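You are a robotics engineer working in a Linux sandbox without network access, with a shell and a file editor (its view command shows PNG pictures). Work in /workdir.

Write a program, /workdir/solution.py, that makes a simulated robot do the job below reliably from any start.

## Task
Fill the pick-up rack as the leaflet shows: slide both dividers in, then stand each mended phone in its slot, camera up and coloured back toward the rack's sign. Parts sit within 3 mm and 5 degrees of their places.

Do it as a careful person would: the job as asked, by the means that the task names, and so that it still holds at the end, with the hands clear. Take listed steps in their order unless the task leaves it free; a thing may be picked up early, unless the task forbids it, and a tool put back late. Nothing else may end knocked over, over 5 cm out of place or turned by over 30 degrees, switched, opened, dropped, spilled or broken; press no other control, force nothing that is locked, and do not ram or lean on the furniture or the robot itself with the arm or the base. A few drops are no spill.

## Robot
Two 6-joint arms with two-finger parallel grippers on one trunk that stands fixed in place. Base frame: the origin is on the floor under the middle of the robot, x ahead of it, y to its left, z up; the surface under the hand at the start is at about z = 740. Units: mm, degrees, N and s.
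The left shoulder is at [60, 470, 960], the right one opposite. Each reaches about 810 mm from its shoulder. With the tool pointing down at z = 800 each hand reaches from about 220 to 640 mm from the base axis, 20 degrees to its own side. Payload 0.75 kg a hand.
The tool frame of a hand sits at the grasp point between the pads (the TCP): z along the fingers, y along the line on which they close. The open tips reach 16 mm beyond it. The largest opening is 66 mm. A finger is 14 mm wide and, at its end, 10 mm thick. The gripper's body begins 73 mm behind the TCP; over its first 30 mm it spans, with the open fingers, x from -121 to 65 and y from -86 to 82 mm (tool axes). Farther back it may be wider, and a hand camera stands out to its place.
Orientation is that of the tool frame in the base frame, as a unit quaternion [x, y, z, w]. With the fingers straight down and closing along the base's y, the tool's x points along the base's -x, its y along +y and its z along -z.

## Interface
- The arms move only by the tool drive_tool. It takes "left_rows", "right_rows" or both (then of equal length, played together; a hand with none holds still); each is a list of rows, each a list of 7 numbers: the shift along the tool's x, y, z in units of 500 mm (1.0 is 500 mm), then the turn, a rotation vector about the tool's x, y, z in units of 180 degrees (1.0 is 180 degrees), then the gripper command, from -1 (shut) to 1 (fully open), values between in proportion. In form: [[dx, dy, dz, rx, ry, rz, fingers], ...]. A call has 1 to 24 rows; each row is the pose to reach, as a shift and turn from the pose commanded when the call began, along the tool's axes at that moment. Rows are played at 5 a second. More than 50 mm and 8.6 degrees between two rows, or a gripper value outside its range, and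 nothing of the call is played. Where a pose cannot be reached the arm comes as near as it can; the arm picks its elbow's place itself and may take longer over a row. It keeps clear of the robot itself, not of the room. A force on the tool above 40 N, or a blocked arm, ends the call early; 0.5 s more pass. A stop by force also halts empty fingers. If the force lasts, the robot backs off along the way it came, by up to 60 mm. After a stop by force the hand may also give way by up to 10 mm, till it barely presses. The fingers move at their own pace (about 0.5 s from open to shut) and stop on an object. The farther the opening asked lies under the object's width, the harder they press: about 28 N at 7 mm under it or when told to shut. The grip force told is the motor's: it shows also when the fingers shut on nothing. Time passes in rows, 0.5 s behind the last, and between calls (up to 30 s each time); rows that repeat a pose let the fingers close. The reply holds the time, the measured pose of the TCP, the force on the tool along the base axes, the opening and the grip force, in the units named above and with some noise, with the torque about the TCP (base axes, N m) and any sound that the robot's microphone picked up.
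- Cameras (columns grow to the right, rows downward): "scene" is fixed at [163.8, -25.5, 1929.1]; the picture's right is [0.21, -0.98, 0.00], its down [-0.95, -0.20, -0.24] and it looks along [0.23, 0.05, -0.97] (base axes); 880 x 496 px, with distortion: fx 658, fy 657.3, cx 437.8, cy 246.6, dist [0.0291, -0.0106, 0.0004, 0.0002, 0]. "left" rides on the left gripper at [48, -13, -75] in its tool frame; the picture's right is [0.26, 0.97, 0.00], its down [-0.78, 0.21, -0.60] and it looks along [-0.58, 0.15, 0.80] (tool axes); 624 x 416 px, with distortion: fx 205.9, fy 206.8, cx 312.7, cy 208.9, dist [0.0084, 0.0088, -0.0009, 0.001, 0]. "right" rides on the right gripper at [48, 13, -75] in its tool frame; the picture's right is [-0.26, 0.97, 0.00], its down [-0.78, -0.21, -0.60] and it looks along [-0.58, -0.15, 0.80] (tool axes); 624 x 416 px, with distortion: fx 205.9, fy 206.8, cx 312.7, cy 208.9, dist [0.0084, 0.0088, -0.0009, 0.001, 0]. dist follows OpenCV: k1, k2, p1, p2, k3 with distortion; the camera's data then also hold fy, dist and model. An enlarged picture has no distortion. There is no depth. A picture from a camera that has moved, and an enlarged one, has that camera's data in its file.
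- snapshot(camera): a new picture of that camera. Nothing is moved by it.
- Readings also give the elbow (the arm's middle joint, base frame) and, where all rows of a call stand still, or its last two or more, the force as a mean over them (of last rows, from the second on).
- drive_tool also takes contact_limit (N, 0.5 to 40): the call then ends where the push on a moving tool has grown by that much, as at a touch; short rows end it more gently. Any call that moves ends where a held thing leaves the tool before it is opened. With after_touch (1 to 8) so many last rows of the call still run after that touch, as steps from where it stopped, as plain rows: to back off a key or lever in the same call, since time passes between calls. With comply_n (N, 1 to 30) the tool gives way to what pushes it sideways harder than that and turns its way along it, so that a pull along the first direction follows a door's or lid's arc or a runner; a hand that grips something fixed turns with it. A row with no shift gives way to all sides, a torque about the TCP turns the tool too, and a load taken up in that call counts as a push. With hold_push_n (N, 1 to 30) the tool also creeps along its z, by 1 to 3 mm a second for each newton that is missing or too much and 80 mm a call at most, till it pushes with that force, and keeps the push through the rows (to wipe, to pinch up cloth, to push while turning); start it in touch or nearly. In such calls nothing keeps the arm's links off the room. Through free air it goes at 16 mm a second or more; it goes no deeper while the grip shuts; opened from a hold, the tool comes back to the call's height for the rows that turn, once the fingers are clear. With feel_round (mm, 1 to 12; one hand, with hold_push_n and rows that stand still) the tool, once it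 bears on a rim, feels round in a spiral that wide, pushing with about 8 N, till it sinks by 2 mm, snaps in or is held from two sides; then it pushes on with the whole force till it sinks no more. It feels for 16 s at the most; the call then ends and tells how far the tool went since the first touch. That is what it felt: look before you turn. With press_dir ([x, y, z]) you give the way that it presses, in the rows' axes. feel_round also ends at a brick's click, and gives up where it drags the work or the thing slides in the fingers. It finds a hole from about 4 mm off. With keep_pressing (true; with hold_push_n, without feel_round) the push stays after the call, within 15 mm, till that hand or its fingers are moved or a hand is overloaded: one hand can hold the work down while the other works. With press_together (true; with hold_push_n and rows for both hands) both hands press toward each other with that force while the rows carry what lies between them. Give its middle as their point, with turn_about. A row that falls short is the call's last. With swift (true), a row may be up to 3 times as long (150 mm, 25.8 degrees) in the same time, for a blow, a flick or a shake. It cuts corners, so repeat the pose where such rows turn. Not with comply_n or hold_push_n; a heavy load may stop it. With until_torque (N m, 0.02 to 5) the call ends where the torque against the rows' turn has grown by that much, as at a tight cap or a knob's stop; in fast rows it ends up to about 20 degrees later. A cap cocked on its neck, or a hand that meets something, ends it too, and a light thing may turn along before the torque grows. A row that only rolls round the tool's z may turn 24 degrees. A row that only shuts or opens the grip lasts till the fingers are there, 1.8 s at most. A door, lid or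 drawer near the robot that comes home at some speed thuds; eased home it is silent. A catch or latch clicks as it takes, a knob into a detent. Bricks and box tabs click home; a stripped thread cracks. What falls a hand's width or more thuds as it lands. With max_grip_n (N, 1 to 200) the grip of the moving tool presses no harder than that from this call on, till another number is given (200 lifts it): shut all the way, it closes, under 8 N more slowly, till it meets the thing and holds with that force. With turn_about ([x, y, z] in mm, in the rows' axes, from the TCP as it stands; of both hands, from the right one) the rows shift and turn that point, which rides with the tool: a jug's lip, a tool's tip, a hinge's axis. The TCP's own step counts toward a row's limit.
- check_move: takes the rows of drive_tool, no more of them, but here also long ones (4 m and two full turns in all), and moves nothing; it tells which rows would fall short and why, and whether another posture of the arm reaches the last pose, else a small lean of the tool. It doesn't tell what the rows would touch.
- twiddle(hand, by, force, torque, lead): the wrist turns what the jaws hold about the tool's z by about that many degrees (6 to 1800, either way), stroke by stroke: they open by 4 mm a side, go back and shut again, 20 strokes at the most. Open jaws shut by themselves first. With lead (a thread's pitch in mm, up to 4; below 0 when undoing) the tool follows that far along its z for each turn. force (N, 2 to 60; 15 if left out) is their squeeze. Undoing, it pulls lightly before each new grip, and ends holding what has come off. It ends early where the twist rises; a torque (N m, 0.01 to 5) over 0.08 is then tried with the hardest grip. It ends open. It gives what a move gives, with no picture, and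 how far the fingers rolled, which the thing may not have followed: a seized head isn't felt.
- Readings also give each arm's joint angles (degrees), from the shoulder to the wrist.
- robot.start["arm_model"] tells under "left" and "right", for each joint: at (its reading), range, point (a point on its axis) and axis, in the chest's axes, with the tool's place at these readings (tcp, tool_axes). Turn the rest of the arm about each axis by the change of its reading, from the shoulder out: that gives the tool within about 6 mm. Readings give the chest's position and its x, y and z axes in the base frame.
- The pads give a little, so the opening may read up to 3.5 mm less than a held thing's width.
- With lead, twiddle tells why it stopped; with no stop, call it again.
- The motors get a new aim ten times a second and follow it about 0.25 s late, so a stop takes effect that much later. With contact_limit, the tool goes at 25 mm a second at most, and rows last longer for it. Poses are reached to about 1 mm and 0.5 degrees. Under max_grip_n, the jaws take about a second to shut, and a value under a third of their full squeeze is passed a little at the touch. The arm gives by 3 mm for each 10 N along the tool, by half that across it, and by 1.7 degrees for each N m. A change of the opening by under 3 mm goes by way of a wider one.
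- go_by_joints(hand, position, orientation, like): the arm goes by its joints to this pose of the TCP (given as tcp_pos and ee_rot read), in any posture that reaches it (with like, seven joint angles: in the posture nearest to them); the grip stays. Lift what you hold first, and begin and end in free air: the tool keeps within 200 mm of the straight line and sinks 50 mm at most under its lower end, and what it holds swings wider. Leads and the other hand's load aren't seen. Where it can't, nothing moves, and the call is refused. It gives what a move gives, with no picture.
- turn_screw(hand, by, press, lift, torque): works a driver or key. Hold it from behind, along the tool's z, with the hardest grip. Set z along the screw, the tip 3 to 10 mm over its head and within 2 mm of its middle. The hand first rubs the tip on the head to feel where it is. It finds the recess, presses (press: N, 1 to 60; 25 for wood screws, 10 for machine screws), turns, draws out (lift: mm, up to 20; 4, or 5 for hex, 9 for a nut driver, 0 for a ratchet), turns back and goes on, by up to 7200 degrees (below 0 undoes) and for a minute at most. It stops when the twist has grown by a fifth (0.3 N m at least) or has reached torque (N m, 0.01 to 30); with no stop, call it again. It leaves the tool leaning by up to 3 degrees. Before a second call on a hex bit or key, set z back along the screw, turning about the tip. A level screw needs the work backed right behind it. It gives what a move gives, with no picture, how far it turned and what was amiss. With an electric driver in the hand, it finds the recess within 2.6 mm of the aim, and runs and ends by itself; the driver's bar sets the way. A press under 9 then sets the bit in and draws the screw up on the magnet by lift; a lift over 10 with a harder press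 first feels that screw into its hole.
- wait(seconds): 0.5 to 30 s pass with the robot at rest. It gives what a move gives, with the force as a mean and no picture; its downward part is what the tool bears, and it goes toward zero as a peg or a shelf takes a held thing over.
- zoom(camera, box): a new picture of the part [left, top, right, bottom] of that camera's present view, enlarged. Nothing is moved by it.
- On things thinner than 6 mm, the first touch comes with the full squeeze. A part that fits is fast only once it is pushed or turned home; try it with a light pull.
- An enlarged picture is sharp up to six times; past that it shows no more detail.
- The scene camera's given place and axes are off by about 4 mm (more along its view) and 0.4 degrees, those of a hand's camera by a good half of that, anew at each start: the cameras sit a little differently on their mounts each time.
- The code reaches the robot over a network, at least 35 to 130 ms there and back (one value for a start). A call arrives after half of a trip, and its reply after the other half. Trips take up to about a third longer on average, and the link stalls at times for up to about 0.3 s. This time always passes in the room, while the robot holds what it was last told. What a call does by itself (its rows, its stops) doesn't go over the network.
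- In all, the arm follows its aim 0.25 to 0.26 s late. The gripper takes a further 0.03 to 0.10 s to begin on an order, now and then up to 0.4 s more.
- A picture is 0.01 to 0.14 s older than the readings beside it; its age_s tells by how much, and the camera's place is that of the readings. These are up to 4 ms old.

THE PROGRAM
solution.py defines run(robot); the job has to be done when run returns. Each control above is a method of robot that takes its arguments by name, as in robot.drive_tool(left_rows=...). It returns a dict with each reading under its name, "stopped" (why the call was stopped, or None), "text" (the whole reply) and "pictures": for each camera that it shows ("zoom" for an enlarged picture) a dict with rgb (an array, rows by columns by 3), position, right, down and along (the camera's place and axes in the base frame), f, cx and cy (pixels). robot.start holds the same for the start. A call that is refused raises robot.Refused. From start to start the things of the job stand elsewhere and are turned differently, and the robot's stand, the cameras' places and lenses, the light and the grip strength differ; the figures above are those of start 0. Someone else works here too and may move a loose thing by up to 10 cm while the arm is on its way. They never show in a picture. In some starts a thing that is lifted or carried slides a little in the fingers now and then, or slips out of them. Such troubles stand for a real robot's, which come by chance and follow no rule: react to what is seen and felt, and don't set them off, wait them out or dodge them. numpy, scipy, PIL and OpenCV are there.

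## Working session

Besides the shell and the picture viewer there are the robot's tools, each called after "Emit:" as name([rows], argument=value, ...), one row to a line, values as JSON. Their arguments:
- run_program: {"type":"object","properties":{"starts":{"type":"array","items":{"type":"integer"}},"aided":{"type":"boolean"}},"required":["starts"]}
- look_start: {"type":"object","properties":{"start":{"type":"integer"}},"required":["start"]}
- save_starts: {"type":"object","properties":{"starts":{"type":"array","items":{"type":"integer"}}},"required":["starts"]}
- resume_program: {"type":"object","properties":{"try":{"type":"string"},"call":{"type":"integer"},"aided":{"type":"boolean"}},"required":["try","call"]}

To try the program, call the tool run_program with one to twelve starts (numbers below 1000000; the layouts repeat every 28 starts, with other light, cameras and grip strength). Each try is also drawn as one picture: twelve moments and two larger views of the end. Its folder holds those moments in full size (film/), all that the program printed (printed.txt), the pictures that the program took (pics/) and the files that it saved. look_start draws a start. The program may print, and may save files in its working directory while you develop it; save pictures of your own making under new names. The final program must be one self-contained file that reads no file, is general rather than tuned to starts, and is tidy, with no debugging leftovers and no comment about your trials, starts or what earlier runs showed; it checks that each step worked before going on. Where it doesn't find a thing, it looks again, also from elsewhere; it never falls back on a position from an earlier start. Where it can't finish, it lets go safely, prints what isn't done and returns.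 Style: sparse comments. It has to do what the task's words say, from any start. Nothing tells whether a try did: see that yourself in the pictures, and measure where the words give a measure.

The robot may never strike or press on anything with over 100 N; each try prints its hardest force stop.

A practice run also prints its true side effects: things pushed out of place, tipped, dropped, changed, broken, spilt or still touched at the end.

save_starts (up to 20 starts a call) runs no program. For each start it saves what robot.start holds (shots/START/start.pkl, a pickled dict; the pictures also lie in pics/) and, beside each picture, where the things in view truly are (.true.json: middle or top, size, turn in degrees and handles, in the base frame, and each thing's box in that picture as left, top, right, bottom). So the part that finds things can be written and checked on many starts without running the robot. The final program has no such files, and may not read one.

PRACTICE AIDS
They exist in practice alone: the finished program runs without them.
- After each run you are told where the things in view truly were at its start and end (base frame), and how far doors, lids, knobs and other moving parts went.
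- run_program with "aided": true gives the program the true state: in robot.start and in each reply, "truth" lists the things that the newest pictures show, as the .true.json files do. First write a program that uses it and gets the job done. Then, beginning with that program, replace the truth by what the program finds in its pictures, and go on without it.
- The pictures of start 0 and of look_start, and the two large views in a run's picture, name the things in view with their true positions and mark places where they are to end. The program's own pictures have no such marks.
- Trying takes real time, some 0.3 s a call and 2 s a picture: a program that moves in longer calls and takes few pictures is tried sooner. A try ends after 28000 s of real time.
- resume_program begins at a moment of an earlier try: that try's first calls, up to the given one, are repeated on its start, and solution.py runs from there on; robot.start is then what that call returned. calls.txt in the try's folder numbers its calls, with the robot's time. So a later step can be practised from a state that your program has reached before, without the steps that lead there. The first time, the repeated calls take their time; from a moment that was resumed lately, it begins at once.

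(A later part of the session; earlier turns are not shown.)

```bash
cd /workdir/dev; sed -n 60,130p ../runs/032_start23/dbg.txt | cut -c1-220; echo ...; sed -n 214,400p ../runs/032_start23/dbg.txt | grep -v -E 'f[0-9]+ c[0-9]+ scene .* phone' | cut -c1-200 | head -90
```

```text
  f051 c65 scene purple phone q 0.86 n 150 col 0.3 plain 0.99 end 2.82 d [-1.3  0.8 -3.1  0.2  0.7  0.3] err [ 2.3  0.8 -5.1] yaw -0.1 (tilt 1/0)
  f052 c66 scene left divider q 0.91 n 113 col 0.5 d [-0.5  0.7  0.3  0.2 -0.   0.3] err [ 1.6  2.8 -0.5] yaw 0.5 (tilt 2/2)
  f053 c66 scene left divider q 0.76 n 104 col 0.4 d [-4.6 -0.2  0.2 -0.4  3.3 -6.3] err [ 1.3  0.6 -0.5] yaw 173.8 (tilt 5/2)
  f054 c67 scene right divider q 0.90 n 110 col 0.4 d [-0.6  0.5  0.1  0.2  0.   0.3] err [ 1.7  2.4 -2.1] yaw 0.5 (tilt 2/2)
  f055 c67 scene right divider q 0.80 n 60 col 0.4 d [-7.7 -0.7 -0.  -0.   5.1 -3.1] err [ 2.4 -1.2 -2.3] yaw 177.0 (tilt 7/2)
 > draw_rack_near 67 t 78.9
    go c67-68 right at [ 584.7 -273.3  911.1] q [20. 48. 44.  1. 90. 90.] off [-0.6  0.8 -0.1  0.1 -0.1  0. ] w 30.2
  f057 c69 right rack q 0.75 n 867 d [-1.2 -0.2 -0.3 -0.   0.  -0. ] err [2.2 1.7 0.2] yaw -0.3 (tilt 0/0)
    line c70 right off [ 0.6  1.8 -2.2 -0.4 -0.  -0.1] F [7.1 2.9 6.3] w 30.2
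  f058 c71 right rack q 0.74 n 743 d [ 0.7 -0.7 -0.2 -0.1  0.  -0. ] err [2.5 2.5 0.3] yaw -0.3 (tilt 0/0)
    line c72 right off [-0.   0.8 -0.5 -0.1 -0.1 -0.1] F [5.6 2.8 6.9] w 30.2
    line c73 right off [-0.1  0.1 -1.  -0.  -0.1 -0.2] F [4.  2.5 5.6] w 30.2
    grip c74 right 0 w 11.7 23.1
  HOLD right flat  tip [-0.1 -0.  -9. ] dir [ -0.  -0. -10.] q [20. 50. 53.  1. 78. 90.]
  MOVED c75 pick-up rack [632.0, -257.0, 788.0] 108.0 -> [613.0, -263.0, 788.0] 97.0 tilt 0
  MOVED c76 pick-up rack [613.0, -263.0, 788.0] 97.0 -> [592.0, -269.0, 788.0] 84.0 tilt 0
    line c76 right off [ 1.4 -0.3  0.6 -0.3  0.1 -1.3] F [26.2  9.5 -3.5] w 11.8
    grip c77 right 30.0 w 29.8 0.2
    line c78 right off [-0.6 -1.1  1.7  0.1  0.   1.5] F [-1.9 -1.5 -9.7] w 29.8
 > recover 78 t 106.1
    go c78-79 right at [ 289.8 -699.8 1030. ] q [-46.  -6. 102.   2.  84.  -2.] off [-0.   0.2  0.3 -0.1  0.1  0.3] w 29.8
  f059 c81 scene rack q 0.87 n 1299 d [ 0.6  0.6  2.7 -0.1  0.1  0.1] err [0.9 2.7 3.2] yaw 0.4 (tilt 0/0)
  f060 c82 scene white phone q 0.94 n 139 col 0.1 plain 0.99 end 4.93 d [ 0.  -0.  -0.   0.1  0.7 -0. ] err [ 1.5  3.5 -2. ] yaw 0.2 (tilt 11/10)
  f061 c83 scene blue phone q 0.88 n 155 col 0.1 plain 1.00 end 2.72 d [ 0.7 -0.9 -3.7 -0.  -0.  -0. ] err [ 3.7  4.1 -5.7] yaw -0.5 (tilt 2/0)
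  f062 c84 scene orange phone q 0.86 n 150 col 0.6 plain 1.00 end 2.17 d [ 0.1  0.5 -1.7 -0.6  0.1 -0. ] err [ 1.7  2.4 -1.7] yaw 0.3 (tilt 1/0)
  f063 c85 scene green phone q 0.88 n 152 col 0.4 plain 0.99 end 2.73 d [ 0.   0.5 -1.7  0.   0.  -0. ] err [ 2.3  2.2 -3.7] yaw -0.3 (tilt 0/0)
  f064 c86 scene pink phone q 0.92 n 190 col 0.4 plain 0.99 end 3.30 d [-1.2  0.2 -2.3 -0.  -0.  -0. ] err [ 1.6  2.4 -1.5] yaw 0.0 (tilt 16/15)
  f065 c87 scene black phone q 0.67 n 158 col 0.3 plain 0.99 end 2.49 d [ 0.8 -1.1 -4.6  0.9  0.1  0.3] err [ 3.4  4.3 -6.6] yaw 0.1 (tilt 2/0)
  f066 c87 scene black phone q 0.64 n 187 col 0.3 plain 0.99 end 2.54 d [-1.3 -9.9  3.1 -4.1  3.8 -0.8] err [-1.2  2.7  1. ] yaw -1.2 (tilt 5/0)
  f067 c87 scene black phone q 0.80 n 158 col 0.3 plain 0.99 end 2.50 d [ 1.5 11.  -8.1  0.1 -0.1  0. ] err [  4.5   4.9 -10. ] yaw -0.2 (tilt 2/0)
  f068 c88 scene red phone q 0.93 n 138 col 0.2 plain 0.99 end 3.76 d [ 0.  -0.3 -2.3 -0.4  0.7 -0. ] err [ 1.8  3.3 -4.3] yaw -0.6 (tilt 1/0)
  f069 c89 scene yellow phone q 0.92 n 151 col 0.3 plain 1.00 end 3.18 d [-0.1  0.2 -0.8 -0.1  0.1  0.1] err [ 2.4  3.  -2.8] yaw -0.1 (tilt 0/0)
  f070 c90 scene purple phone q 0.86 n 151 col 0.3 plain 0.99 end 2.83 d [ 0.2  0.8 -2.6 -0.1 -1.3 -0. ] err [ 2.4  1.  -4.6] yaw -0.1 (tilt 1/0)
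  f071 c91 scene left divider q 0.91 n 112 col 0.5 d [-0.   0.3  0.2  0.2  0.   0. ] err [ 1.6  2.8 -0.3] yaw 0.5 (tilt 2/2)
  f072 c91 scene left divider q 0.75 n 105 col 0.5 d [-5.   0.2  0.3 -0.4  3.3 -6.6] err [ 1.2  0.7 -0.2] yaw 173.8 (tilt 5/2)
  f073 c92 scene right divider q 0.91 n 110 col 0.4 d [-0.   0.3  0.4  0.2 -0.  -0. ] err [ 1.7  2.5 -1.7] yaw 0.5 (tilt 2/2)
  f074 c92 scene right divider q 0.80 n 102 col 0.4 d [-3.8  0.1  0.3 -0.2  2.4 -4.9] err [ 1.5  0.9 -1.8] yaw 175.5 (tilt 5/2)
 > pick 92 t 109.9 right divider
    go c92-93 right at [307.6  12.9 936.1] q [ 74.  40.  59. -33.  85.  92.] off [ 1.7 -0.6 -2.4 -0.1  0.  -0.2] w 29.8
  f076 c94 right right divider q 0.89 n 146 col 0.6 d [ 0.8  1.5 -0.8  0.1  0.3  0.2] err [ 3.1  1.5 -2.5] yaw 0.7 (tilt 2/2)
  f077 c94 right right divider q 0.41 n 121 col 0.6 d [-0.8 -1.6 -1.9 -0.1 -0.1  0.4] err [ 3.2  1.6 -3.5] yaw -179.1 (tilt 2/2)
Trying again: no way to take the right divider to its place.
 > recover 94 t 120.8
    go c94-95 right at [ 289.8 -699.8 1030. ] q [-46.  -6. 102.   2.  84.  -3.] off [ 0.4 -0.4  0.8 -0.1 -0.1 -0.1] w 29.8
  f078 c97 scene rack q 0.80 n 1415 d [-0.1 -0.1  2.6 -0.1  0.1  0. ] err [0.9 2.7 3.1] yaw 0.4 (tilt 0/0)
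  f079 c98 scene white phone q 0.94 n 139 col 0.2 plain 0.99 end 4.94 d [ 0.   0.   0.   0.1  0.3 -0. ] err [ 1.5  3.4 -2. ] yaw 0.3 (tilt 12/10)
  f080 c99 scene blue phone q 0.88 n 155 col 0.1 plain 0.99 end 2.71 d [ 0.7 -0.9 -3.7  0.   0.   0. ] err [ 3.7  4.1 -5.7] yaw -0.5 (tilt 2/0)
  f081 c100 scene orange phone q 0.86 n 150 col 0.7 plain 1.00 end 2.17 d [ 0.   0.5 -1.7 -0.6  0.1  0. ] err [ 1.7  2.4 -1.7] yaw 0.3 (tilt 1/0)
  f082 c101 scene green phone q 0.88 n 152 col 0.3 plain 0.99 end 2.70 d [ 0.   0.4 -1.7 -0.  -0.  -0. ] err [ 2.3  2.2 -3.7] yaw -0.3 (tilt 0/0)
  f083 c102 scene pink phone q 0.92 n 190 col 0.5 plain 0.99 end 3.30 d [-1.3  0.3 -2.5 -0.   0.   0. ] err [ 1.6  2.5 -1.8] yaw 0.0 (tilt 16/15)
  f084 c103 scene black phone q 0.68 n 158 col 0.3 plain 0.99 end 2.48 d [ 0.9 -1.1 -4.8  0.6  0.5  0.2] err [ 3.4  4.3 -6.7] yaw -0.0 (tilt 1/0)
  f085 c103 scene black phone q 0.63 n 186 col 0.3 plain 0.99 end 2.53 d [-1.3 -9.8  3.3 -4.1  4.  -0.8] err [-1.3  2.7  1.2] yaw -1.2 (tilt 5/0)
  f086 c103 scene black phone q 0.83 n 197 col 0.3 plain 0.99 end 2.47 d [ 1.2 11.4 -6.6  0.4 -1.1  0.1] err [ 4.   4.6 -8.6] yaw -0.2 (tilt 3/0)
  f087 c104 scene red phone q 0.93 n 139 col 0.2 plain 0.99 end 3.76 d [ 0.1 -0.2 -2.8 -0.4 -0.2 -0. ] err [ 1.8  3.3 -4.8] yaw -0.6 (tilt 1/0)
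  f088 c105 scene yellow phone q 0.92 n 151 col 0.3 plain 1.00 end 3.18 d [-0.   0.2 -0.8 -0.  -0.1 -0. ] err [ 2.4  3.  -2.8] yaw -0.1 (tilt 0/0)
  f089 c106 scene purple phone q 0.86 n 150 col 0.3 plain 0.99 end 2.83 d [ 0.3  0.6 -2.5 -0.   0.1  0. ] err [ 2.4  1.  -4.5] yaw -0.1 (tilt 1/0)
  f090 c107 scene left divider q 0.91 n 112 col 0.5 d [-0.   0.3  0.1  0.2  0.  -0. ] err [ 1.6  2.8 -0.2] yaw 0.5 (tilt 2/2)
  f091 c107 scene left divider q 0.75 n 105 col 0.4 d [-5.   0.2  0.4 -0.4  3.3 -6.6] err [1.2 0.7 0.1] yaw 173.8 (tilt 5/2)
  f092 c108 scene right divider q 0.91 n 110 col 0.4 d [-0.9 -1.2  0.5  0.2 -0.3 -0.2] err [ 1.6  2.5 -2. ] yaw 0.5 (tilt 2/2)
  f093 c108 scene right divider q 0.81 n 102 col 0.4 d [-3.   1.6  0.6 -0.2  2.7 -5.1] err [ 1.5  0.9 -1.9] yaw 175.6 (tilt 5/2)
 > pick 108 t 126.3 right divider
    go c108-109 right at [294.8  21.4 924.2] q [ 77.  44.  56. -39.  88. 111.] off [-1.   0.2 -0.1 -0.  -0.1  0.2] w 29.8
  f095 c110 right right divider q 0.88 n 151 col 0.6 d [ 1.6  2.4 -0.2  0.1  0.4  0.3] err [ 3.9  0.7 -2.1] yaw 0.8 (tilt 2/2)
  f096 c110 right right divider q 0.43 n 125 col 0.5 d [-1.3 -2.1  0.1 -0.  -0.5  0.4] err [ 3.7  0.9 -1.8] yaw -179.1 (tilt 2/2)
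Trying again: no way to take the right divider to its place.
 > recover 110 t 137.8
    go c110-111 right at [ 289.8 -699.8 1030. ] q [-46.  -6. 102.   1.  84.  -3.] off [ 0.7  0.4 -0.8 -0.  -0.1 -0.2] w 29.8
  f097 c113 scene rack q 0.80 n 1415 d [-0.1 -0.1  2.7 -0.1  0.1 -0. ] err [0.9 2.7 3.2] yaw 0.4 (tilt 0/0)
  f098 c114 scene white phone q 0.94 n 139 col 0.1 plain 0.99 end 4.93 d [ 0.   0.   0.1  0.   0.1 -0. ] err [ 1.5  3.4 -1.9] yaw 0.3 (tilt 12/10)
  f099 c115 scene blue phone q 0.88 n 155 col 0.1 plain 0.99 end 2.71 d [ 0.7 -0.9 -3.7 -0.  -0.  -0. ] err [ 3.7  4.1 -5.7] yaw -0.5 (tilt 2/0)
  f100 c116 scene orange phone q 0.86 n 150 col 0.7 plain 1.00 end 2.17 d [ 0.   0.5 -1.7 -0.6  0.  -0. ] err [ 1.7  2.4 -1.7] yaw 0.3 (tilt 1/0)
...
Leaving it for now: no way to take the right divider to its place.
    go c174-175 right at [ 289.8 -699.8 1030. ] q [-46.  -6. 102.   1.  84.  -3.] off [-0.8  0.4 -0.2 -0.  -0.1 -0.1] w 29.8
 > pick 175 t 208.2 left divider
    go c175-176 right at [ 422.5 -177.5  908. ] q [ 19.  24. 102.  60.  64.  -9.] off [-0.7 -0.3 -0.9  0.  -0.1 -0.2] w 29.8
  f171 c177 right left divider q 0.87 n 148 col 0.2 d [-0.8  0.5 -1.2  0.1  0.8 -0.6] err [ 1.8  2.9 -1.1] yaw -0.1 (tilt 1/2)
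  f172 c177 right left divider q 0.28 n 154 col 0.2 d [ 0.3 -0.6 -1.6  0.1 -2.7  0.1] err [ 2.3  0.7 -1.6] yaw -179.4 (tilt 1/2)
    go c177-179 right at [403.  -53.1 912. ] q [  50.   42.   55.    0.   85. -136.] off [-0.6  0.6  1.  -0.1  0.2 -0.1] w 26.1
  f173 c180 right left divider q 0.80 n 93 col 0.3 d [ 1.1 -0.1  0.2  0.  -0.5  0.5] err [ 1.6  2.2 -0.9] yaw 0.4 (tilt 2/2)
    line c181 right off [-0.4  1.3 -1.4  0.1 -0.1  0.2] F [4.6 4.1 7.2] w 26.1
  f174 c182 right left divider q 0.79 n 90 col 0.2 d [-0.1  1.   0.6  0.1  0.2 -0. ] err [ 2.6  2.3 -0.4] yaw 0.4 (tilt 2/2)
    line c183 right off [-0.3 -0.3 -0.4 -0.1 -0.2  0. ] F [2.7 3.9 6.1] w 26.1
    line c184 right off [-0.3 -0.7 -0.2 -0.1 -0.2 -0. ] F [4.7 3.8 4.9] w 26.1
    line c185 right off [-1.2 -0.2 -0.9 -0.1 -0.2 -0. ] F [3. 4. 6.] w 26.1
    grip c186 right 0 w 2.4 23.0
  HOLD right flat final tip [-0.  19.8 83.9] dir [  0.  -0. -10.] q [  50.   45.   61.    0.   76. -136.]
    line c187 right off [ 0.5  0.1 -0.1 -0.1  0.1 -0.2] F [ 0.6  0.3 -9.3] w 2.4 foot [227.4 224.7  38.9]
  f175 c188 right left divider q 0.85 n 58 col 0.1 d [-0.1 -0.1  0.1  0.2  0.1 -0.1] err [ 0.8  2.1 -1.2] yaw -0.2 (tilt 2/2)
  f176 c188 right left divider q 0.86 n 58 col 0.1 d [ 0.  -0.   0.8  0.2  0.1 -0.1] err [ 0.9  2.1 -0.5] yaw -0.2 (tilt 2/2)
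 > insert 188 t 226.3 left divider
    go c188-190 right at [ 571.7 -305.9  960.7] q [17. 39. 49.  1. 92. 21.] off [ 0.4 -1.3  0.3 -0.   0.2  0.3] w 2.4
  f177 c191 right left divider q 0.74 n 61 col 0.1 d [ 0.7  3.  -0.8  2.   0.   0.1] err [1.3 2.  3.5] yaw 0.3 (tilt 2/3)
  f178 c191 right left divider q 0.73 n 63 col 0.1 d [ 1.1  4.6 -2.4  3.1 -0.4 -0.2] err [0.8 2.1 1.8] yaw -0.0 (tilt 3/3)
  f179 c192 right rack q 0.75 n 1283 d [-1.3 -1.1 -0.2 -0.  -0.1  0. ] err [1.8 1.3 0.3] yaw 0.4 (tilt 0/0)
    line c193 right off [-0.8 -1.8  0.8  0.3 -0.  -0.1] F [-28.1  -7.6  -5.1] w 2.4 foot [-2.3 -3.9 90.2]
    line c194 right off [-1.3  2.4 -1.9 -0.4 -0.4 -0.2] F [-1.8 -1.  -8.1] w 2.4 foot [ 3.1 -5.1 93. ]
    line c195 right off [-0.4 -0.1 -0.6 -0.3 -0.1  0.2] F [-2.7 -0.2 -9.5] w 2.4 foot [  0.4  -3.6 102.6]
    line c196 right off [-1.  -1.4 -0.4  0.2 -0.   0.2] F [5.4 1.2 6.1] w 2.4 foot [-1.7 -4.  91.4]
    line c197 right off [-0.9 -1.   0.1  0.1  0.   0.2] F [-4.1 -1.6 -8.1] w 2.4 foot [-1.3 -3.8 90.8]
    line c198 right off [-0.6 -0.8 -0.3 -0.  -0.   0.2] F [-1.3 -1.3 -9.2] w 2.4 foot [ -0.7  -3.6 102.3]
    line c199 right off [ 1.2 -0.1 -2.3 -0.2 -0.1  0.1] F [31.3 10.4  4.3] w 2.4 foot [ 0.2 -2.  93.4]
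    line c200 right off [ 1.1  0.6  0.6  0.   0.1 -0. ] F [5.4 1.1 5.9] w 2.4 foot [ 0.6 -1.8 74.4]
    line c201 right off [ 1.2  0.1  1.3  0.1  0.  -0. ] F [6.2 3.6 6.2] w 2.4 foot [-0.1 -1.7 65.7]
    line c202 right off [-0.4 -0.6 -1.  -0.2 -0.2  0. ] F [30.   8.5  0.6] w 2.4 foot [-0.2  1.3 53. ]
    line c203 right off [ 0.1  0.2 -1.4  0.  -0.5 -0.1] F [6.6 2.6 7.1] w 2.4 foot [ 0.2  1.2 34.5]
    line c204 right off [-0.5  0.4 -1.2  0.  -0.4 -0.1] F [5.6 0.  5. ] w 2.4 foot [ 0.3  0.8 27.3]
    line c205 right off [-0.4  0.3 -1.8  0.  -0.5 -0.1] F [6.5 1.1 6. ] w 2.4 foot [ 0.4  0.8 19.9]
    line c206 right off [ 1.   1.1 -0.9  0.   0.1 -0.1] F [28.2  8.5 -2.9] w 2.4 foot [1.  1.2 6.8]
 > seat 206 t 248.5 left divider
    line c207 right off [ 0.1  0.2 -5.9 -0.2 -0.4 -0.1] F [22.7  7.6  1.8] w 2.4 foot [ 0.6 -0.4  3.6]
    grip c208 right 21.0 w 21.4 0.1
    line c209 right off [-1.5 -1.2  0.5  0.  -0.   0.5] F [-2.9 -0.3 -9.1] w 21.4
 > review 209 t 252.4 left divider
    go c209-210 right at [ 574.  -426.3  921.5] q [-12.  40.  69.  48.  86. -36.] off [ 1.7 -0.4 -0.6 -0.   0.   0.1] w 21.4
  f180 c211 right rack q 0.85 n 717 d [ 0.7  0.5  0.1  0.1 -0.1  0.1] err [1.5 1.9 0.6] yaw 0.5 (tilt 0/0)
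  f181 c211 right left divider q 0.82 n 84 col 0.3 d [-0.2 -0.3  0.4  0.1 -0.2 -0. ] err [1.9 2.  0.4] yaw 0.5 (tilt 0/0)
  CHECK left divider [-0.4 -0.4  0.4] 0.6 mm 0.2 deg TRUE [-0.5 -0.4  0. ] tilt 0
    go c211-212 right at [ 570.8 -434.8  908.8] q [-14.  41.  72.  52.  85. -30.] off [ 0.8  0.2  0.5  0.2  0.  -0.1] w 21.4
  f182 c213 right rack q 0.85 n 594 d [ 0.1  0.3 -0.2  0.1 -0.1  0.1] err [1.3 1.9 0.3] yaw 0.6 (tilt 0/0)
  f183 c213 right left divider q 0.91 n 58 col 0.4 d [-0.1 -0.2 -0.3  0.2 -0.  -0.1] err [ 1.7  2.3 -0.5] yaw 0.4 (tilt 0/0)
  CHECK left divider [-0.1 -0.3 -0.3] 0.4 mm 0.2 deg TRUE [-0.5 -0.4  0. ] tilt 0
  AGREED left divider [-0.2 -0.3  0.1] 0.4 mm 0.2 deg TRUE [-0.5 -0.4  0. ] tilt 0
 > draw_rack_near 213 t 257.5
    go c213-214 right at [ 541.9 -258.8  909.1] q [ 23.  38.  62.   2.  81. -64.] off [-1.7  0.5  0.9  0.   0.  -0. ] w 30.3
  f184 c215 right rack q 0.76 n 1082 d [-0.8 -0.3 -0.7 -0.1  0.1 -0.2] err [ 1.4  1.2 -0.2] yaw 0.4 (tilt 0/0)
    line c216 right off [-0.8 -0.5  0.6  0.2  0.  -0.1] F [3.4 2.7 6.3] w 30.3
  f185 c217 right rack q 0.76 n 1018 d [ 0.4 -1.   0.1 -0.2  0.   0. ] err [2.3 1.5 0.6] yaw 0.4 (tilt 0/0)
    line c218 right off [-0.1 -0.3  1.6 -0.2  0.2  0.1] F [0.2 1.  5.1] w 30.3
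    line c219 right off [-0.6  0.3  0.3 -0.3 -0.   0.2] F [5.6 2.6 6.4] w 30.3
    grip c220 right 0 w 12.1 22.7
  HOLD right flat  tip [  0.6   0.  -10.3] dir [  0.   0. -10.] q [ 23.  42.  68.   1.  71. -63.]
  MOVED c221 pick-up rack [592.0, -269.0, 788.0] 84.0 -> [596.0, -274.0, 789.0] 104.0 tilt 0
  MOVED c222 pick-up rack [596.0, -274.0, 789.0] 104.0 -> [592.0, -276.0, 789.0] 125.0 tilt 0
    line c222 right off [ 1.   1.1 -0.2 -0.1 -0.   1. ] F [ -7.9  -2.4 -10.9] w 12.1
    grip c223 right 30.0 w 30.1 0.0
    line c224 right off [ 0.5 -0.2 -1.5  0.4  0.1 -0.1] F [-3.1 -1.6 -9.2] w 30.1
 > recover 224 t 282.3
    go c224-226 right at [ 289.8 -699.8 1030. ] q [-46.  -6. 102.   2.  84.  -3.] off [ 0.2  0.5 -0.8 -0.2 -0.1 -0.2] w 30.1
  f186 c228 scene rack q 0.66 n 973 d [ 0.4  0.4  2.8  0.   0.2 -0.6] err [1.1 2.7 3.3] yaw -0.1 (tilt 0/0)
  f198 c238 scene right divider q 0.91 n 110 col 0.4 d [-0.8 -1.5  0.7  0.1 -0.3 -0.3] err [ 1.5  2.1 -2.3] yaw -0.4 (tilt 2/2)
  f199 c238 scene right divider q 0.81 n 101 col 0.4 d [-3.2  1.9  0.5 -0.2  2.8 -5.3] err [ 1.4  0.4 -2.5] yaw 174.6 (tilt 5/2)
 > pick 238 t 288.6 right divider
    go c238-239 right at [ 387.9 -143.7  902. ] q [ 27.  17. 116.  77.  46. -29.] off [ 1.  -0.9  0.8 -0.   0.1 -0.1] w 30.1
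  f201 c240 right right divider q 0.91 n 156 col 0.1 d [-1.8 -0.2  0.2  0.1  0.2 -0.6] err [ 1.   3.6 -2.1] yaw -1.0 (tilt 2/2)
  f202 c240 right right divider q 0.39 n 135 col 0.2 d [-1.7  0.6  4.1  0.1  2.7  0.3] err [0.9 2.9 1.8] yaw 179.9 (tilt 5/2)
    go c240-242 right at [399.2 -11.5 911. ] q [  53.   53.   34.    0.   96. -133.] off [ 0.1 -0.4 -1.   0.   0.2  0.2] w 26.1
  f203 c243 right right divider q 0.82 n 92 col 0.4 d [ 2.2  0.   0.6  0.1 -0.   0.5] err [ 1.1  1.5 -1.4] yaw -0.5 (tilt 2/2)
    line c244 right off [-0.6 -1.9 -1.6 -0.1  0.2  0.1] F [23.3 31.4  0.7] w 26.1
  f204 c245 right right divider q 0.80 n 88 col 0.2 d [-0.3  0.2  0.7  0.   0.   0. ] err [ 1.2  1.8 -0.8] yaw -0.5 (tilt 2/2)
    line c246 right off [ 0.8  0.1 -1.8  0.3  0.1  0.2] F [22.8 29.8 -0.7] w 26.1
    line c247 right off [ 0.9  0.5  0.5 -0.   0.  -0. ] F [3.9 2.3 5.8] w 26.1
    line c248 right off [ 0.4  0.8  0.2 -0.1 -0.1 -0. ] F [5.3 5.8 6.5] w 26.1
    grip c249 right 0 w 2.4 23.0
  HOLD right flat final tip [-0.  21.4 82.8] dir [  0.  -0. -10.] q [  53.   53.   47.    0.   83. -133.]
    line c250 right off [-0.4 -1.5 -0.1  0.2  0.1 -0. ] F [-1.6 -3.4 -8.4] w 2.4 foot [287.8  27.7  37.9]
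  f205 c251 right right divider q 0.87 n 58 col 0.2 d [-0.1  1.1 -0.1  0.2  0.1 -0. ] err [ 0.6  1.6 -2.3] yaw 0.4 (tilt 2/1)
  f206 c251 right right divider q 0.87 n 59 col 0.2 d [ 0.   1.2  0.7  0.2  0.1 -0. ] err [ 0.7  1.5 -1.6] yaw 0.4 (tilt 2/1)
 > insert 251 t 312.9 right divider
    go c251-253 right at [ 555.  -248.7  959.6] q [ 23.  41.  47.   2.  93. -13.] off [ 0.1 -0.5  1.1 -0.1 -0.   0.2] w 2.4
  f207 c254 right right divider q 0.74 n 61 col 0.2 d [ 0.5  1.5 -0.1  0.4 -0.3 -0.1] err [0.9 2.8 0.5] yaw -0.4 (tilt 0/0)
  f208 c254 right right divider q 0.74 n 60 col 0.2 d [ 1.   3.   0.9  1.3 -0.5 -0.2] err [0.1 2.6 1.5] yaw -0.5 (tilt 1/0)
```

```bash
cd /workdir/dev; cat p7_plan.py; cat p3_arm.py
```

```text
# ---------------------------------------------------------------- grasps and paths

Grasp = namedtuple("Grasp", "G width opening cost final", defaults=[False])
STANDOFF, BONE = 70.0, 42.0
TIPS = box(PAD_X - 5, PAD_X + 5, -34, 34, TIP, TIP)[::2]
SOLES = box(-6, PAD_X + 5, -40, 40, TIP, TIP)[::2]
HEELS = np.array([(x, side * y, TIP) for x in (PAD_X - 5, PAD_X + 5) for side in (-1, 1) for y in (38, 43)])
PADS = shift(PAD_X, 0, TIP - 6)


def flat_grasp(angle, x, y, flip, cost=0.0):
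    """Across a phone's thickness, with the fingertips at x, y; angle 0 comes from the camera end."""
    return Grasp(pose(rz(angle) @ rx(90) @ rz(flip), (x, y, 0)) @ shift(-PAD_X, 0, -TIP), 8.0, 32.0, cost)


def edge_grasp(angle, y, flip, cost=0.0):
    """Across a phone's width; angle 0 comes from the camera end, 90 from the back."""
    return Grasp(pose(rx(90 + angle) @ rz(90 + flip), (0, y, 0)) @ shift(-PAD_X, 0, 9 - TIP), 59.0, OPEN, cost)


RELAYS = [flat_grasp(angle * side, x * side, y, flip, cost) for angle, x, y, cost, sides in (
    (180, 0, -22, 0.5, [1]), (180, 0, -38, 1.5, [1]), (0, 0, 26, 2, [1]), (0, 0, 38, 3, [1]),
    (150, -3, -24, 1, [1, -1]), (125, -5, -32, 1.5, [1, -1]), (90, 0, -32, 2, [1, -1]), (90, 0, 0, 1.5, [1, -1]),
    (90, 0, 32, 3, [1, -1]), (55, -5, 32, 3, [1, -1])) for side in sides for flip in (0, 180)]
FINALS = [flat_grasp(angle, -0.25 * angle, y, flip, abs(angle) / 10 + cost) for angle in range(-70, 71, 10)
          for y, cost in ((38, 0), (47, 3), (51, 8)) for flip in (0, 180)]
FINALS += [edge_grasp(angle, 46, flip, 20 + abs(angle) / 10) for angle in range(-40, 41, 10) for flip in (0, 180)]
TAKES = RELAYS + [grasp._replace(final=True) for grasp in FINALS]
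TAKE_COSTS = np.array([8 + grasp.cost for grasp in TAKES])
DIVIDER_GRASPS = [Grasp(pose(rx(180 + angle) @ rz(90 + flip), (0, 21, 83 + abs(angle) / 10)) @ shift(-PAD_X, 0, -TIP),
                        3.0, 26.0, abs(angle) / 10 + max(angle, 0) / 10 + cost, True)
                  for angle in range(-60, 61, 10) for flip, cost in ((0, 6), (180, 0))]
WALL_GRASPS = [Grasp(pose(ry(180 + angle) @ rz(flip), (x, 0, abs(angle) / 12 - 10)) @ shift(-PAD_X, 0, -TIP),
                     12.2, 30.0, abs(angle) / 10 + abs(x) / 20)
               for angle in range(-30, 31, 15) for x in (0, -70, 70) for flip in (0, 180)]
TOP_OPTIONS = np.array(list(product(*(np.unique(np.outer([1, -1], values)) for values in (
    (0, 10, 20, 30, 40, 47, 53), (0, 14, 28, 42, 49), (0, 4, 8, 13))), (0, 180))))
TOP_FRAMES = np.array([pose(ry(roll)) @ edge_grasp(90 + tilt, y, flip).G for tilt, y, roll, flip in TOP_OPTIONS])
PRESS_OPTIONS = np.random.default_rng(0).uniform(-1, 1, (2500, 4)) * [16, 48, 180, 50]
PRESSES = np.array([pose(rz(turn) @ ry(180 - lean), (x, y, 4)) @ shift(-PAD_X - np.copysign(4, lean), 0, -TIP)
                    for x, y, turn, lean in PRESS_OPTIONS])


def upper_face(T):
    return pose(ry(0 if T[2, 2] > 0 else 180))


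def bite(G):
    """How far down a lying phone's sides the higher fingertip reaches."""
    depth = 4 + np.sign(G[..., 2:3, 2]) * apply(G, TIPS)[..., 2]
    return depth.reshape(*G.shape[:-2], 2, 2).max(-2).min(-1)


def top_grasps(T):
    """Grasps across the width of a lying phone that keep the fingertips off what it lies on."""
    G = upper_face(T) @ TOP_FRAMES
    tilt, y, roll, _ = TOP_OPTIONS.T
    bottom = T[2, 3] + T[2, 1] * G[:, 1, 3] - 4 - 30 * abs(T[2, 0])
    floor = bottom - np.clip(bottom - TABLE - 4, -0.4, 5.5)
    tool = T @ G
    deeper = np.minimum((floor - apply(tool, SOLES)[..., 2].min(1)) / np.minimum(tool[:, 2, 2], -0.1), 3)
    G[:, :3, 3] += deeper[:, None] * G[:, :3, 2]
    cost = (tilt / 18) ** 2 + (y / 14) ** 2 + abs(roll) / 2 + 2 * np.clip(7.5 - bite(G), 0, 9)
    return [Grasp(G[k], 59.0, OPEN, cost[k]) for k in np.flatnonzero((bite(G) > 3.8) & (tool[:, 2, 2] < -0.4))]


def squared(G):
    """Shut fingers bring a thing to their middle and turn it flat against their pads."""
    axis = np.round(G[:3, 1]) @ G[:3, :3]
    turn = PADS @ pose(rot(np.degrees(np.cross(axis, [0, 1, 0])))) @ inv(PADS)
    held = turn @ inv(G)
    held[1, 3] = 0
    return inv(held)


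def hand_gap(solid, T, opening, spare=8):
    """Room between a solid and a hand at these poses; the hand's body is given more to spare."""
    hand = hand_model(round(opening))
    return np.minimum(solid.distance(apply(T, hand.fingers)).min(-1),
                      solid.distance(apply(T, hand.body)).min(-1) - spare)


def overlap(solid, grasp):
    """How far back from a grasp the fingers are clear of the thing, whatever their opening."""
    back = np.arange(0, STANDOFF, 2)
    T = grasp.G @ np.array([shift(z=-d) for d in back])
    gap = solid.distance(apply(T, hand_model(round(grasp.width / 2)).fingers)).min(-1)
    return back[gap < 4].max(initial=0) + 2


def meeting_costs(giver, wanted):
    """What it costs to pass a phone on to each wanted one of TAKES; infinite where the hands have no room."""
    gap = np.zeros(len(TAKES))
    for opening in {taker.opening for taker in TAKES}:
        group = np.flatnonzero(wanted & [taker.opening == opening for taker in TAKES])
        gap[group] = np.inf
        for back in 0, 30, 60:
            T = inv(giver.G) @ np.array([taker.G for taker in TAKES])[group]
            for mine, theirs, where in (giver.opening, opening, T), (opening, giver.opening, inv(T)):
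                room = hand_gap(hand_model(round(mine)).solid, where @ shift(z=-back), theirs)
                gap[group] = np.minimum(gap[group], room)
            group = group[gap[group] > 6]
    return np.where(gap > 6, TAKE_COSTS + np.clip(16 - gap, 0, 10) / 2, np.inf)


@lru_cache(None)
def relay_table():
    return np.array([meeting_costs(giver, np.ones(len(TAKES), bool)) for giver in RELAYS])


def costs_to_go(final_costs):
    """For each giving hand, the cost from each of TAKES in the other hand to a phone that is seated."""
    count = len(RELAYS)
    in_left, in_right = np.full(len(TAKES), np.inf), np.r_[np.full(count, np.inf), final_costs]
    for _ in range(2):
        in_left[:count] = (relay_table() + in_right).min(1)
        in_right[:count] = (relay_table() + in_left).min(1)
    return {"left": in_right, "right": in_left}


def bone_points(bones):
    share = np.linspace(0, 1, 8)[:, None]
    return (bones[..., :-1, None, :] * (1 - share) + bones[..., 1:, None, :] * share).reshape(*bones.shape[:-2], -1, 3)


def arm_pieces(arm, q=None, opening=None):
    q = arm.q if q is None else q
    ball = box(-1, 1, -1, 1, -1, 1) * 0.8 * BONE
    bones = arm.bones(q)
    hand = hand_model(round(arm.width if opening is None else opening))
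    return [apply(arm.tool(q), piece) for piece in hand.solid.corners] + \
        [np.vstack([a + ball, b + ball]) for a, b in zip(bones[:-1], bones[1:])]


def arm_gap(world, arm, q, opening, grasp=None, load=None, spare=8):
    T = arm.tool(q)
    gap = np.minimum(hand_gap(world, T, opening, spare), world.distance(bone_points(arm.bones(q))).min(-1) - BONE)
    if load:
        gap = np.minimum(gap, world.distance(apply(T @ inv(grasp.G), load.hull_points)).min(-1))
    return gap


def duration(a, b):
    return (abs(b - a) / [5, 5, 6, 9, 8, 9]).max(-1) + 0.02 * abs(b - a).sum(-1)


def way_points(arm, ends, rng):
    """Postures above and behind both ends of a move, and random ones between those."""
    nodes = list(ends)
    for T in arm.tool(ends):
        out = unit((T[:3, 3] - SHOULDER[arm.side]) * [1, 1, 0])
        for up, back, pitch in product((0, 45, 100, 170), (0, 60, 140), (0, 15, 35)):
            nodes.append(arm.joints(pose(rot(np.cross(out, [0, 0, pitch])) @ T[:3, :3],
                                         T[:3, 3] - back * out + [0, 0, up])))
    a, b = np.array(nodes)[rng.integers(len(nodes), size=(2, 80))]
    nodes = np.vstack([nodes[2:], a + rng.random((80, 6)) * (b - a)])
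    return nodes[np.isfinite(strain(nodes))]


def shortest_route(nodes, cost, clear):
    """From the first node to the second. Only the legs of promising routes are checked."""
    checked = set()
    while len(checked) < 600:
        length, previous = dijkstra(cost, indices=1, return_predecessors=True)
        if not np.isfinite(length[0]):
            break
        route = [0]
        while route[-1] != 1:
            route.append(previous[route[-1]])
        fresh = [leg for leg in map(frozenset, zip(route, route[1:])) if leg not in checked]
        if not fresh:
            return nodes[route[1:]]
        checked.add(fresh[0])
        i, j = fresh[0]
        q = subdivide(nodes[[i, j]], 1.5)
        if not (clear(q[::5]).all() and clear(q).all()):
            cost[i, j] = cost[j, i] = np.inf
    return None


def find_path(world, arm, goal, safe_area, rng):
    """Joint angles from where the arm is to the goal, clear of the world. A load keeps over the safe area."""
    def gaps(q):
        return arm_gap(world, arm, q, max(arm.width, arm.opening), arm.grasp, arm.load)

    def clear(q):
        away = np.linalg.norm(arm.tool(q)[:, None, :3, 3] - end_places, axis=2) + abs(q[:, None] - ends).max(2)
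        return gaps(q) > np.minimum(margin, (np.minimum(end_gaps - 1.5, 0.7 * end_gaps) + 0.1 * away).min(1))

    ends = np.array([arm.q, goal])
    end_gaps, end_places = gaps(ends), arm.tool(ends)[:, :3, 3]
    for margin in 25, 25, 20, 15:
        nodes = way_points(arm, ends, rng)
        nodes = np.vstack([ends, nodes[clear(nodes)]])
        cost = duration(nodes[:, None], nodes) + 1
        if arm.load:
            at = (arm.tool((nodes[:, None] + nodes) / 2) @ inv(arm.grasp.G))[..., :3, 3]
            cost *= 1 + safe_area.distance(at).clip(0) / 40
        route = shortest_route(nodes, cost, clear)
        if route is not None:
            return route
    raise Trouble(f"no clear way for the {arm.side} arm")


# ---------------------------------------------------------------- arm geometry

SIDES = ("left", "right")
SHOULDER = {"left": np.array([60.0, 470, 960]), "right": np.array([60.0, -470, 960])}
MIRROR = {"left": np.array([-1, 1, 1, -1, 1, -1]), "right": np.ones(6)}
UPPER, FORE, HAND, BEND = 305.94, 300.0, 199.7, 11.31


def turns(axis, angles):
    a = np.radians(angles)
    i, j = (axis + 1) % 3, (axis + 2) % 3
    R = np.zeros(np.shape(a) + (3, 3))
    R[..., axis, axis] = 1
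    R[..., i, i] = R[..., j, j] = np.cos(a)
    R[..., j, i], R[..., i, j] = np.sin(a), -np.sin(a)
    return R


def links(side, q):
    """Elbow, wrist and tool pose for rows of six joint angles."""
    base = turns(2, q[..., 0])
    elbow = SHOULDER[side] + UPPER * (base @ turns(1, q[..., 1] + BEND))[..., 2]
    fore = base @ turns(1, q[..., 1] + q[..., 2])
    wrist = elbow + FORE * fore[..., 2]
    T = np.zeros(q.shape[:-1] + (4, 4))
    T[..., :3, :3] = fore @ turns(2, q[..., 3]) @ turns(1, q[..., 4]) @ turns(2, q[..., 5])
    T[..., :3, 3] = wrist + HAND * T[..., :3, 2]
    T[..., 3, 3] = 1
    return elbow, wrist, T


def forward(side, q):
    return links(side, q)[2]


def inverse(side, T):
    """Joint angles with the wrist bent forward; out of reach, the elbow comes out straight."""
    w = T[..., :3, 3] - HAND * T[..., :3, 2] - SHOULDER[side]
    d = np.linalg.norm(w, axis=-1)
    elbow = np.arccos(np.clip((d * d - UPPER ** 2 - FORE ** 2) / (2 * UPPER * FORE), -1, 1))
    lean = np.arccos(w[..., 2] / d) - np.arctan2(FORE * np.sin(elbow), UPPER + FORE * np.cos(elbow))
    swing = np.arctan2(w[..., 1], w[..., 0])
    fore = turns(2, np.degrees(swing)) @ turns(1, np.degrees(lean + elbow))
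    M = fore.swapaxes(-1, -2) @ T[..., :3, :3]
    q = [swing, lean, elbow, np.arctan2(M[..., 1, 2], M[..., 0, 2]), np.arccos(np.clip(M[..., 2, 2], -1, 1)),
         np.arctan2(M[..., 2, 1], -M[..., 2, 0])]
    return np.degrees(np.stack(q, -1)) + [0, -BEND, BEND, 0, 0, 0]


LOWEST, HIGHEST = np.array([-120, -95, 24, -168, 14, -169]), np.array([120, 68, 165, 168, 121, 169])
OPEN, PAD_X, TIP = 66.0, 3.5, 16.2
RAILS = [np.array([(x, y, z) for y, xs in ((0, (-38, 33)), (end, (-22, 22))) for x in xs for z in (-100, -73)])
         for end in (-82, 82)]
BODY = [box(33, 66, -29, 29, -97, -69), box(-41, 33, -24, 24, -130, -83), box(-120, -41, -32, 32, -140, -90),
        box(-38, 38, -42, 42, -165, -130)]
Hand = namedtuple("Hand", "solid fingers body")


@lru_cache(None)
def hand_model(opening):
    levels = (PAD_X - 6, PAD_X + 6, 3.5, TIP), (-27, 27, 28, -46), (-24, 24, 29, -73)
    tips, roots = ([np.array([(level[i], side * (opening / 2 + k * level[2]), level[3])
                              for i in (0, 1) for k in (0, 1) for level in pair]) for side in (-1, 1)]
                   for pair in (levels[:2], levels[1:]))
    body = [lattice(piece, 30) for piece in roots + BODY] + [lattice(piece, (12, 40, 30)) for piece in RAILS]
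    return Hand(Solid(tips + roots + RAILS + BODY), np.vstack([lattice(piece, (20, 30, 9)) for piece in tips]),
                np.vstack(body))


def strain(q):
    """How awkward postures are; infinite beyond the joints' ranges."""
    room = np.minimum(q - LOWEST, HIGHEST - q)
    cost = (np.clip(1 - room / [20, 9, 36, 25, 16, 25], 0, 1) ** 2) @ [3, 5, 50, 3, 4, 3]
    return np.where((room >= 0).all(-1), cost, np.inf)
```

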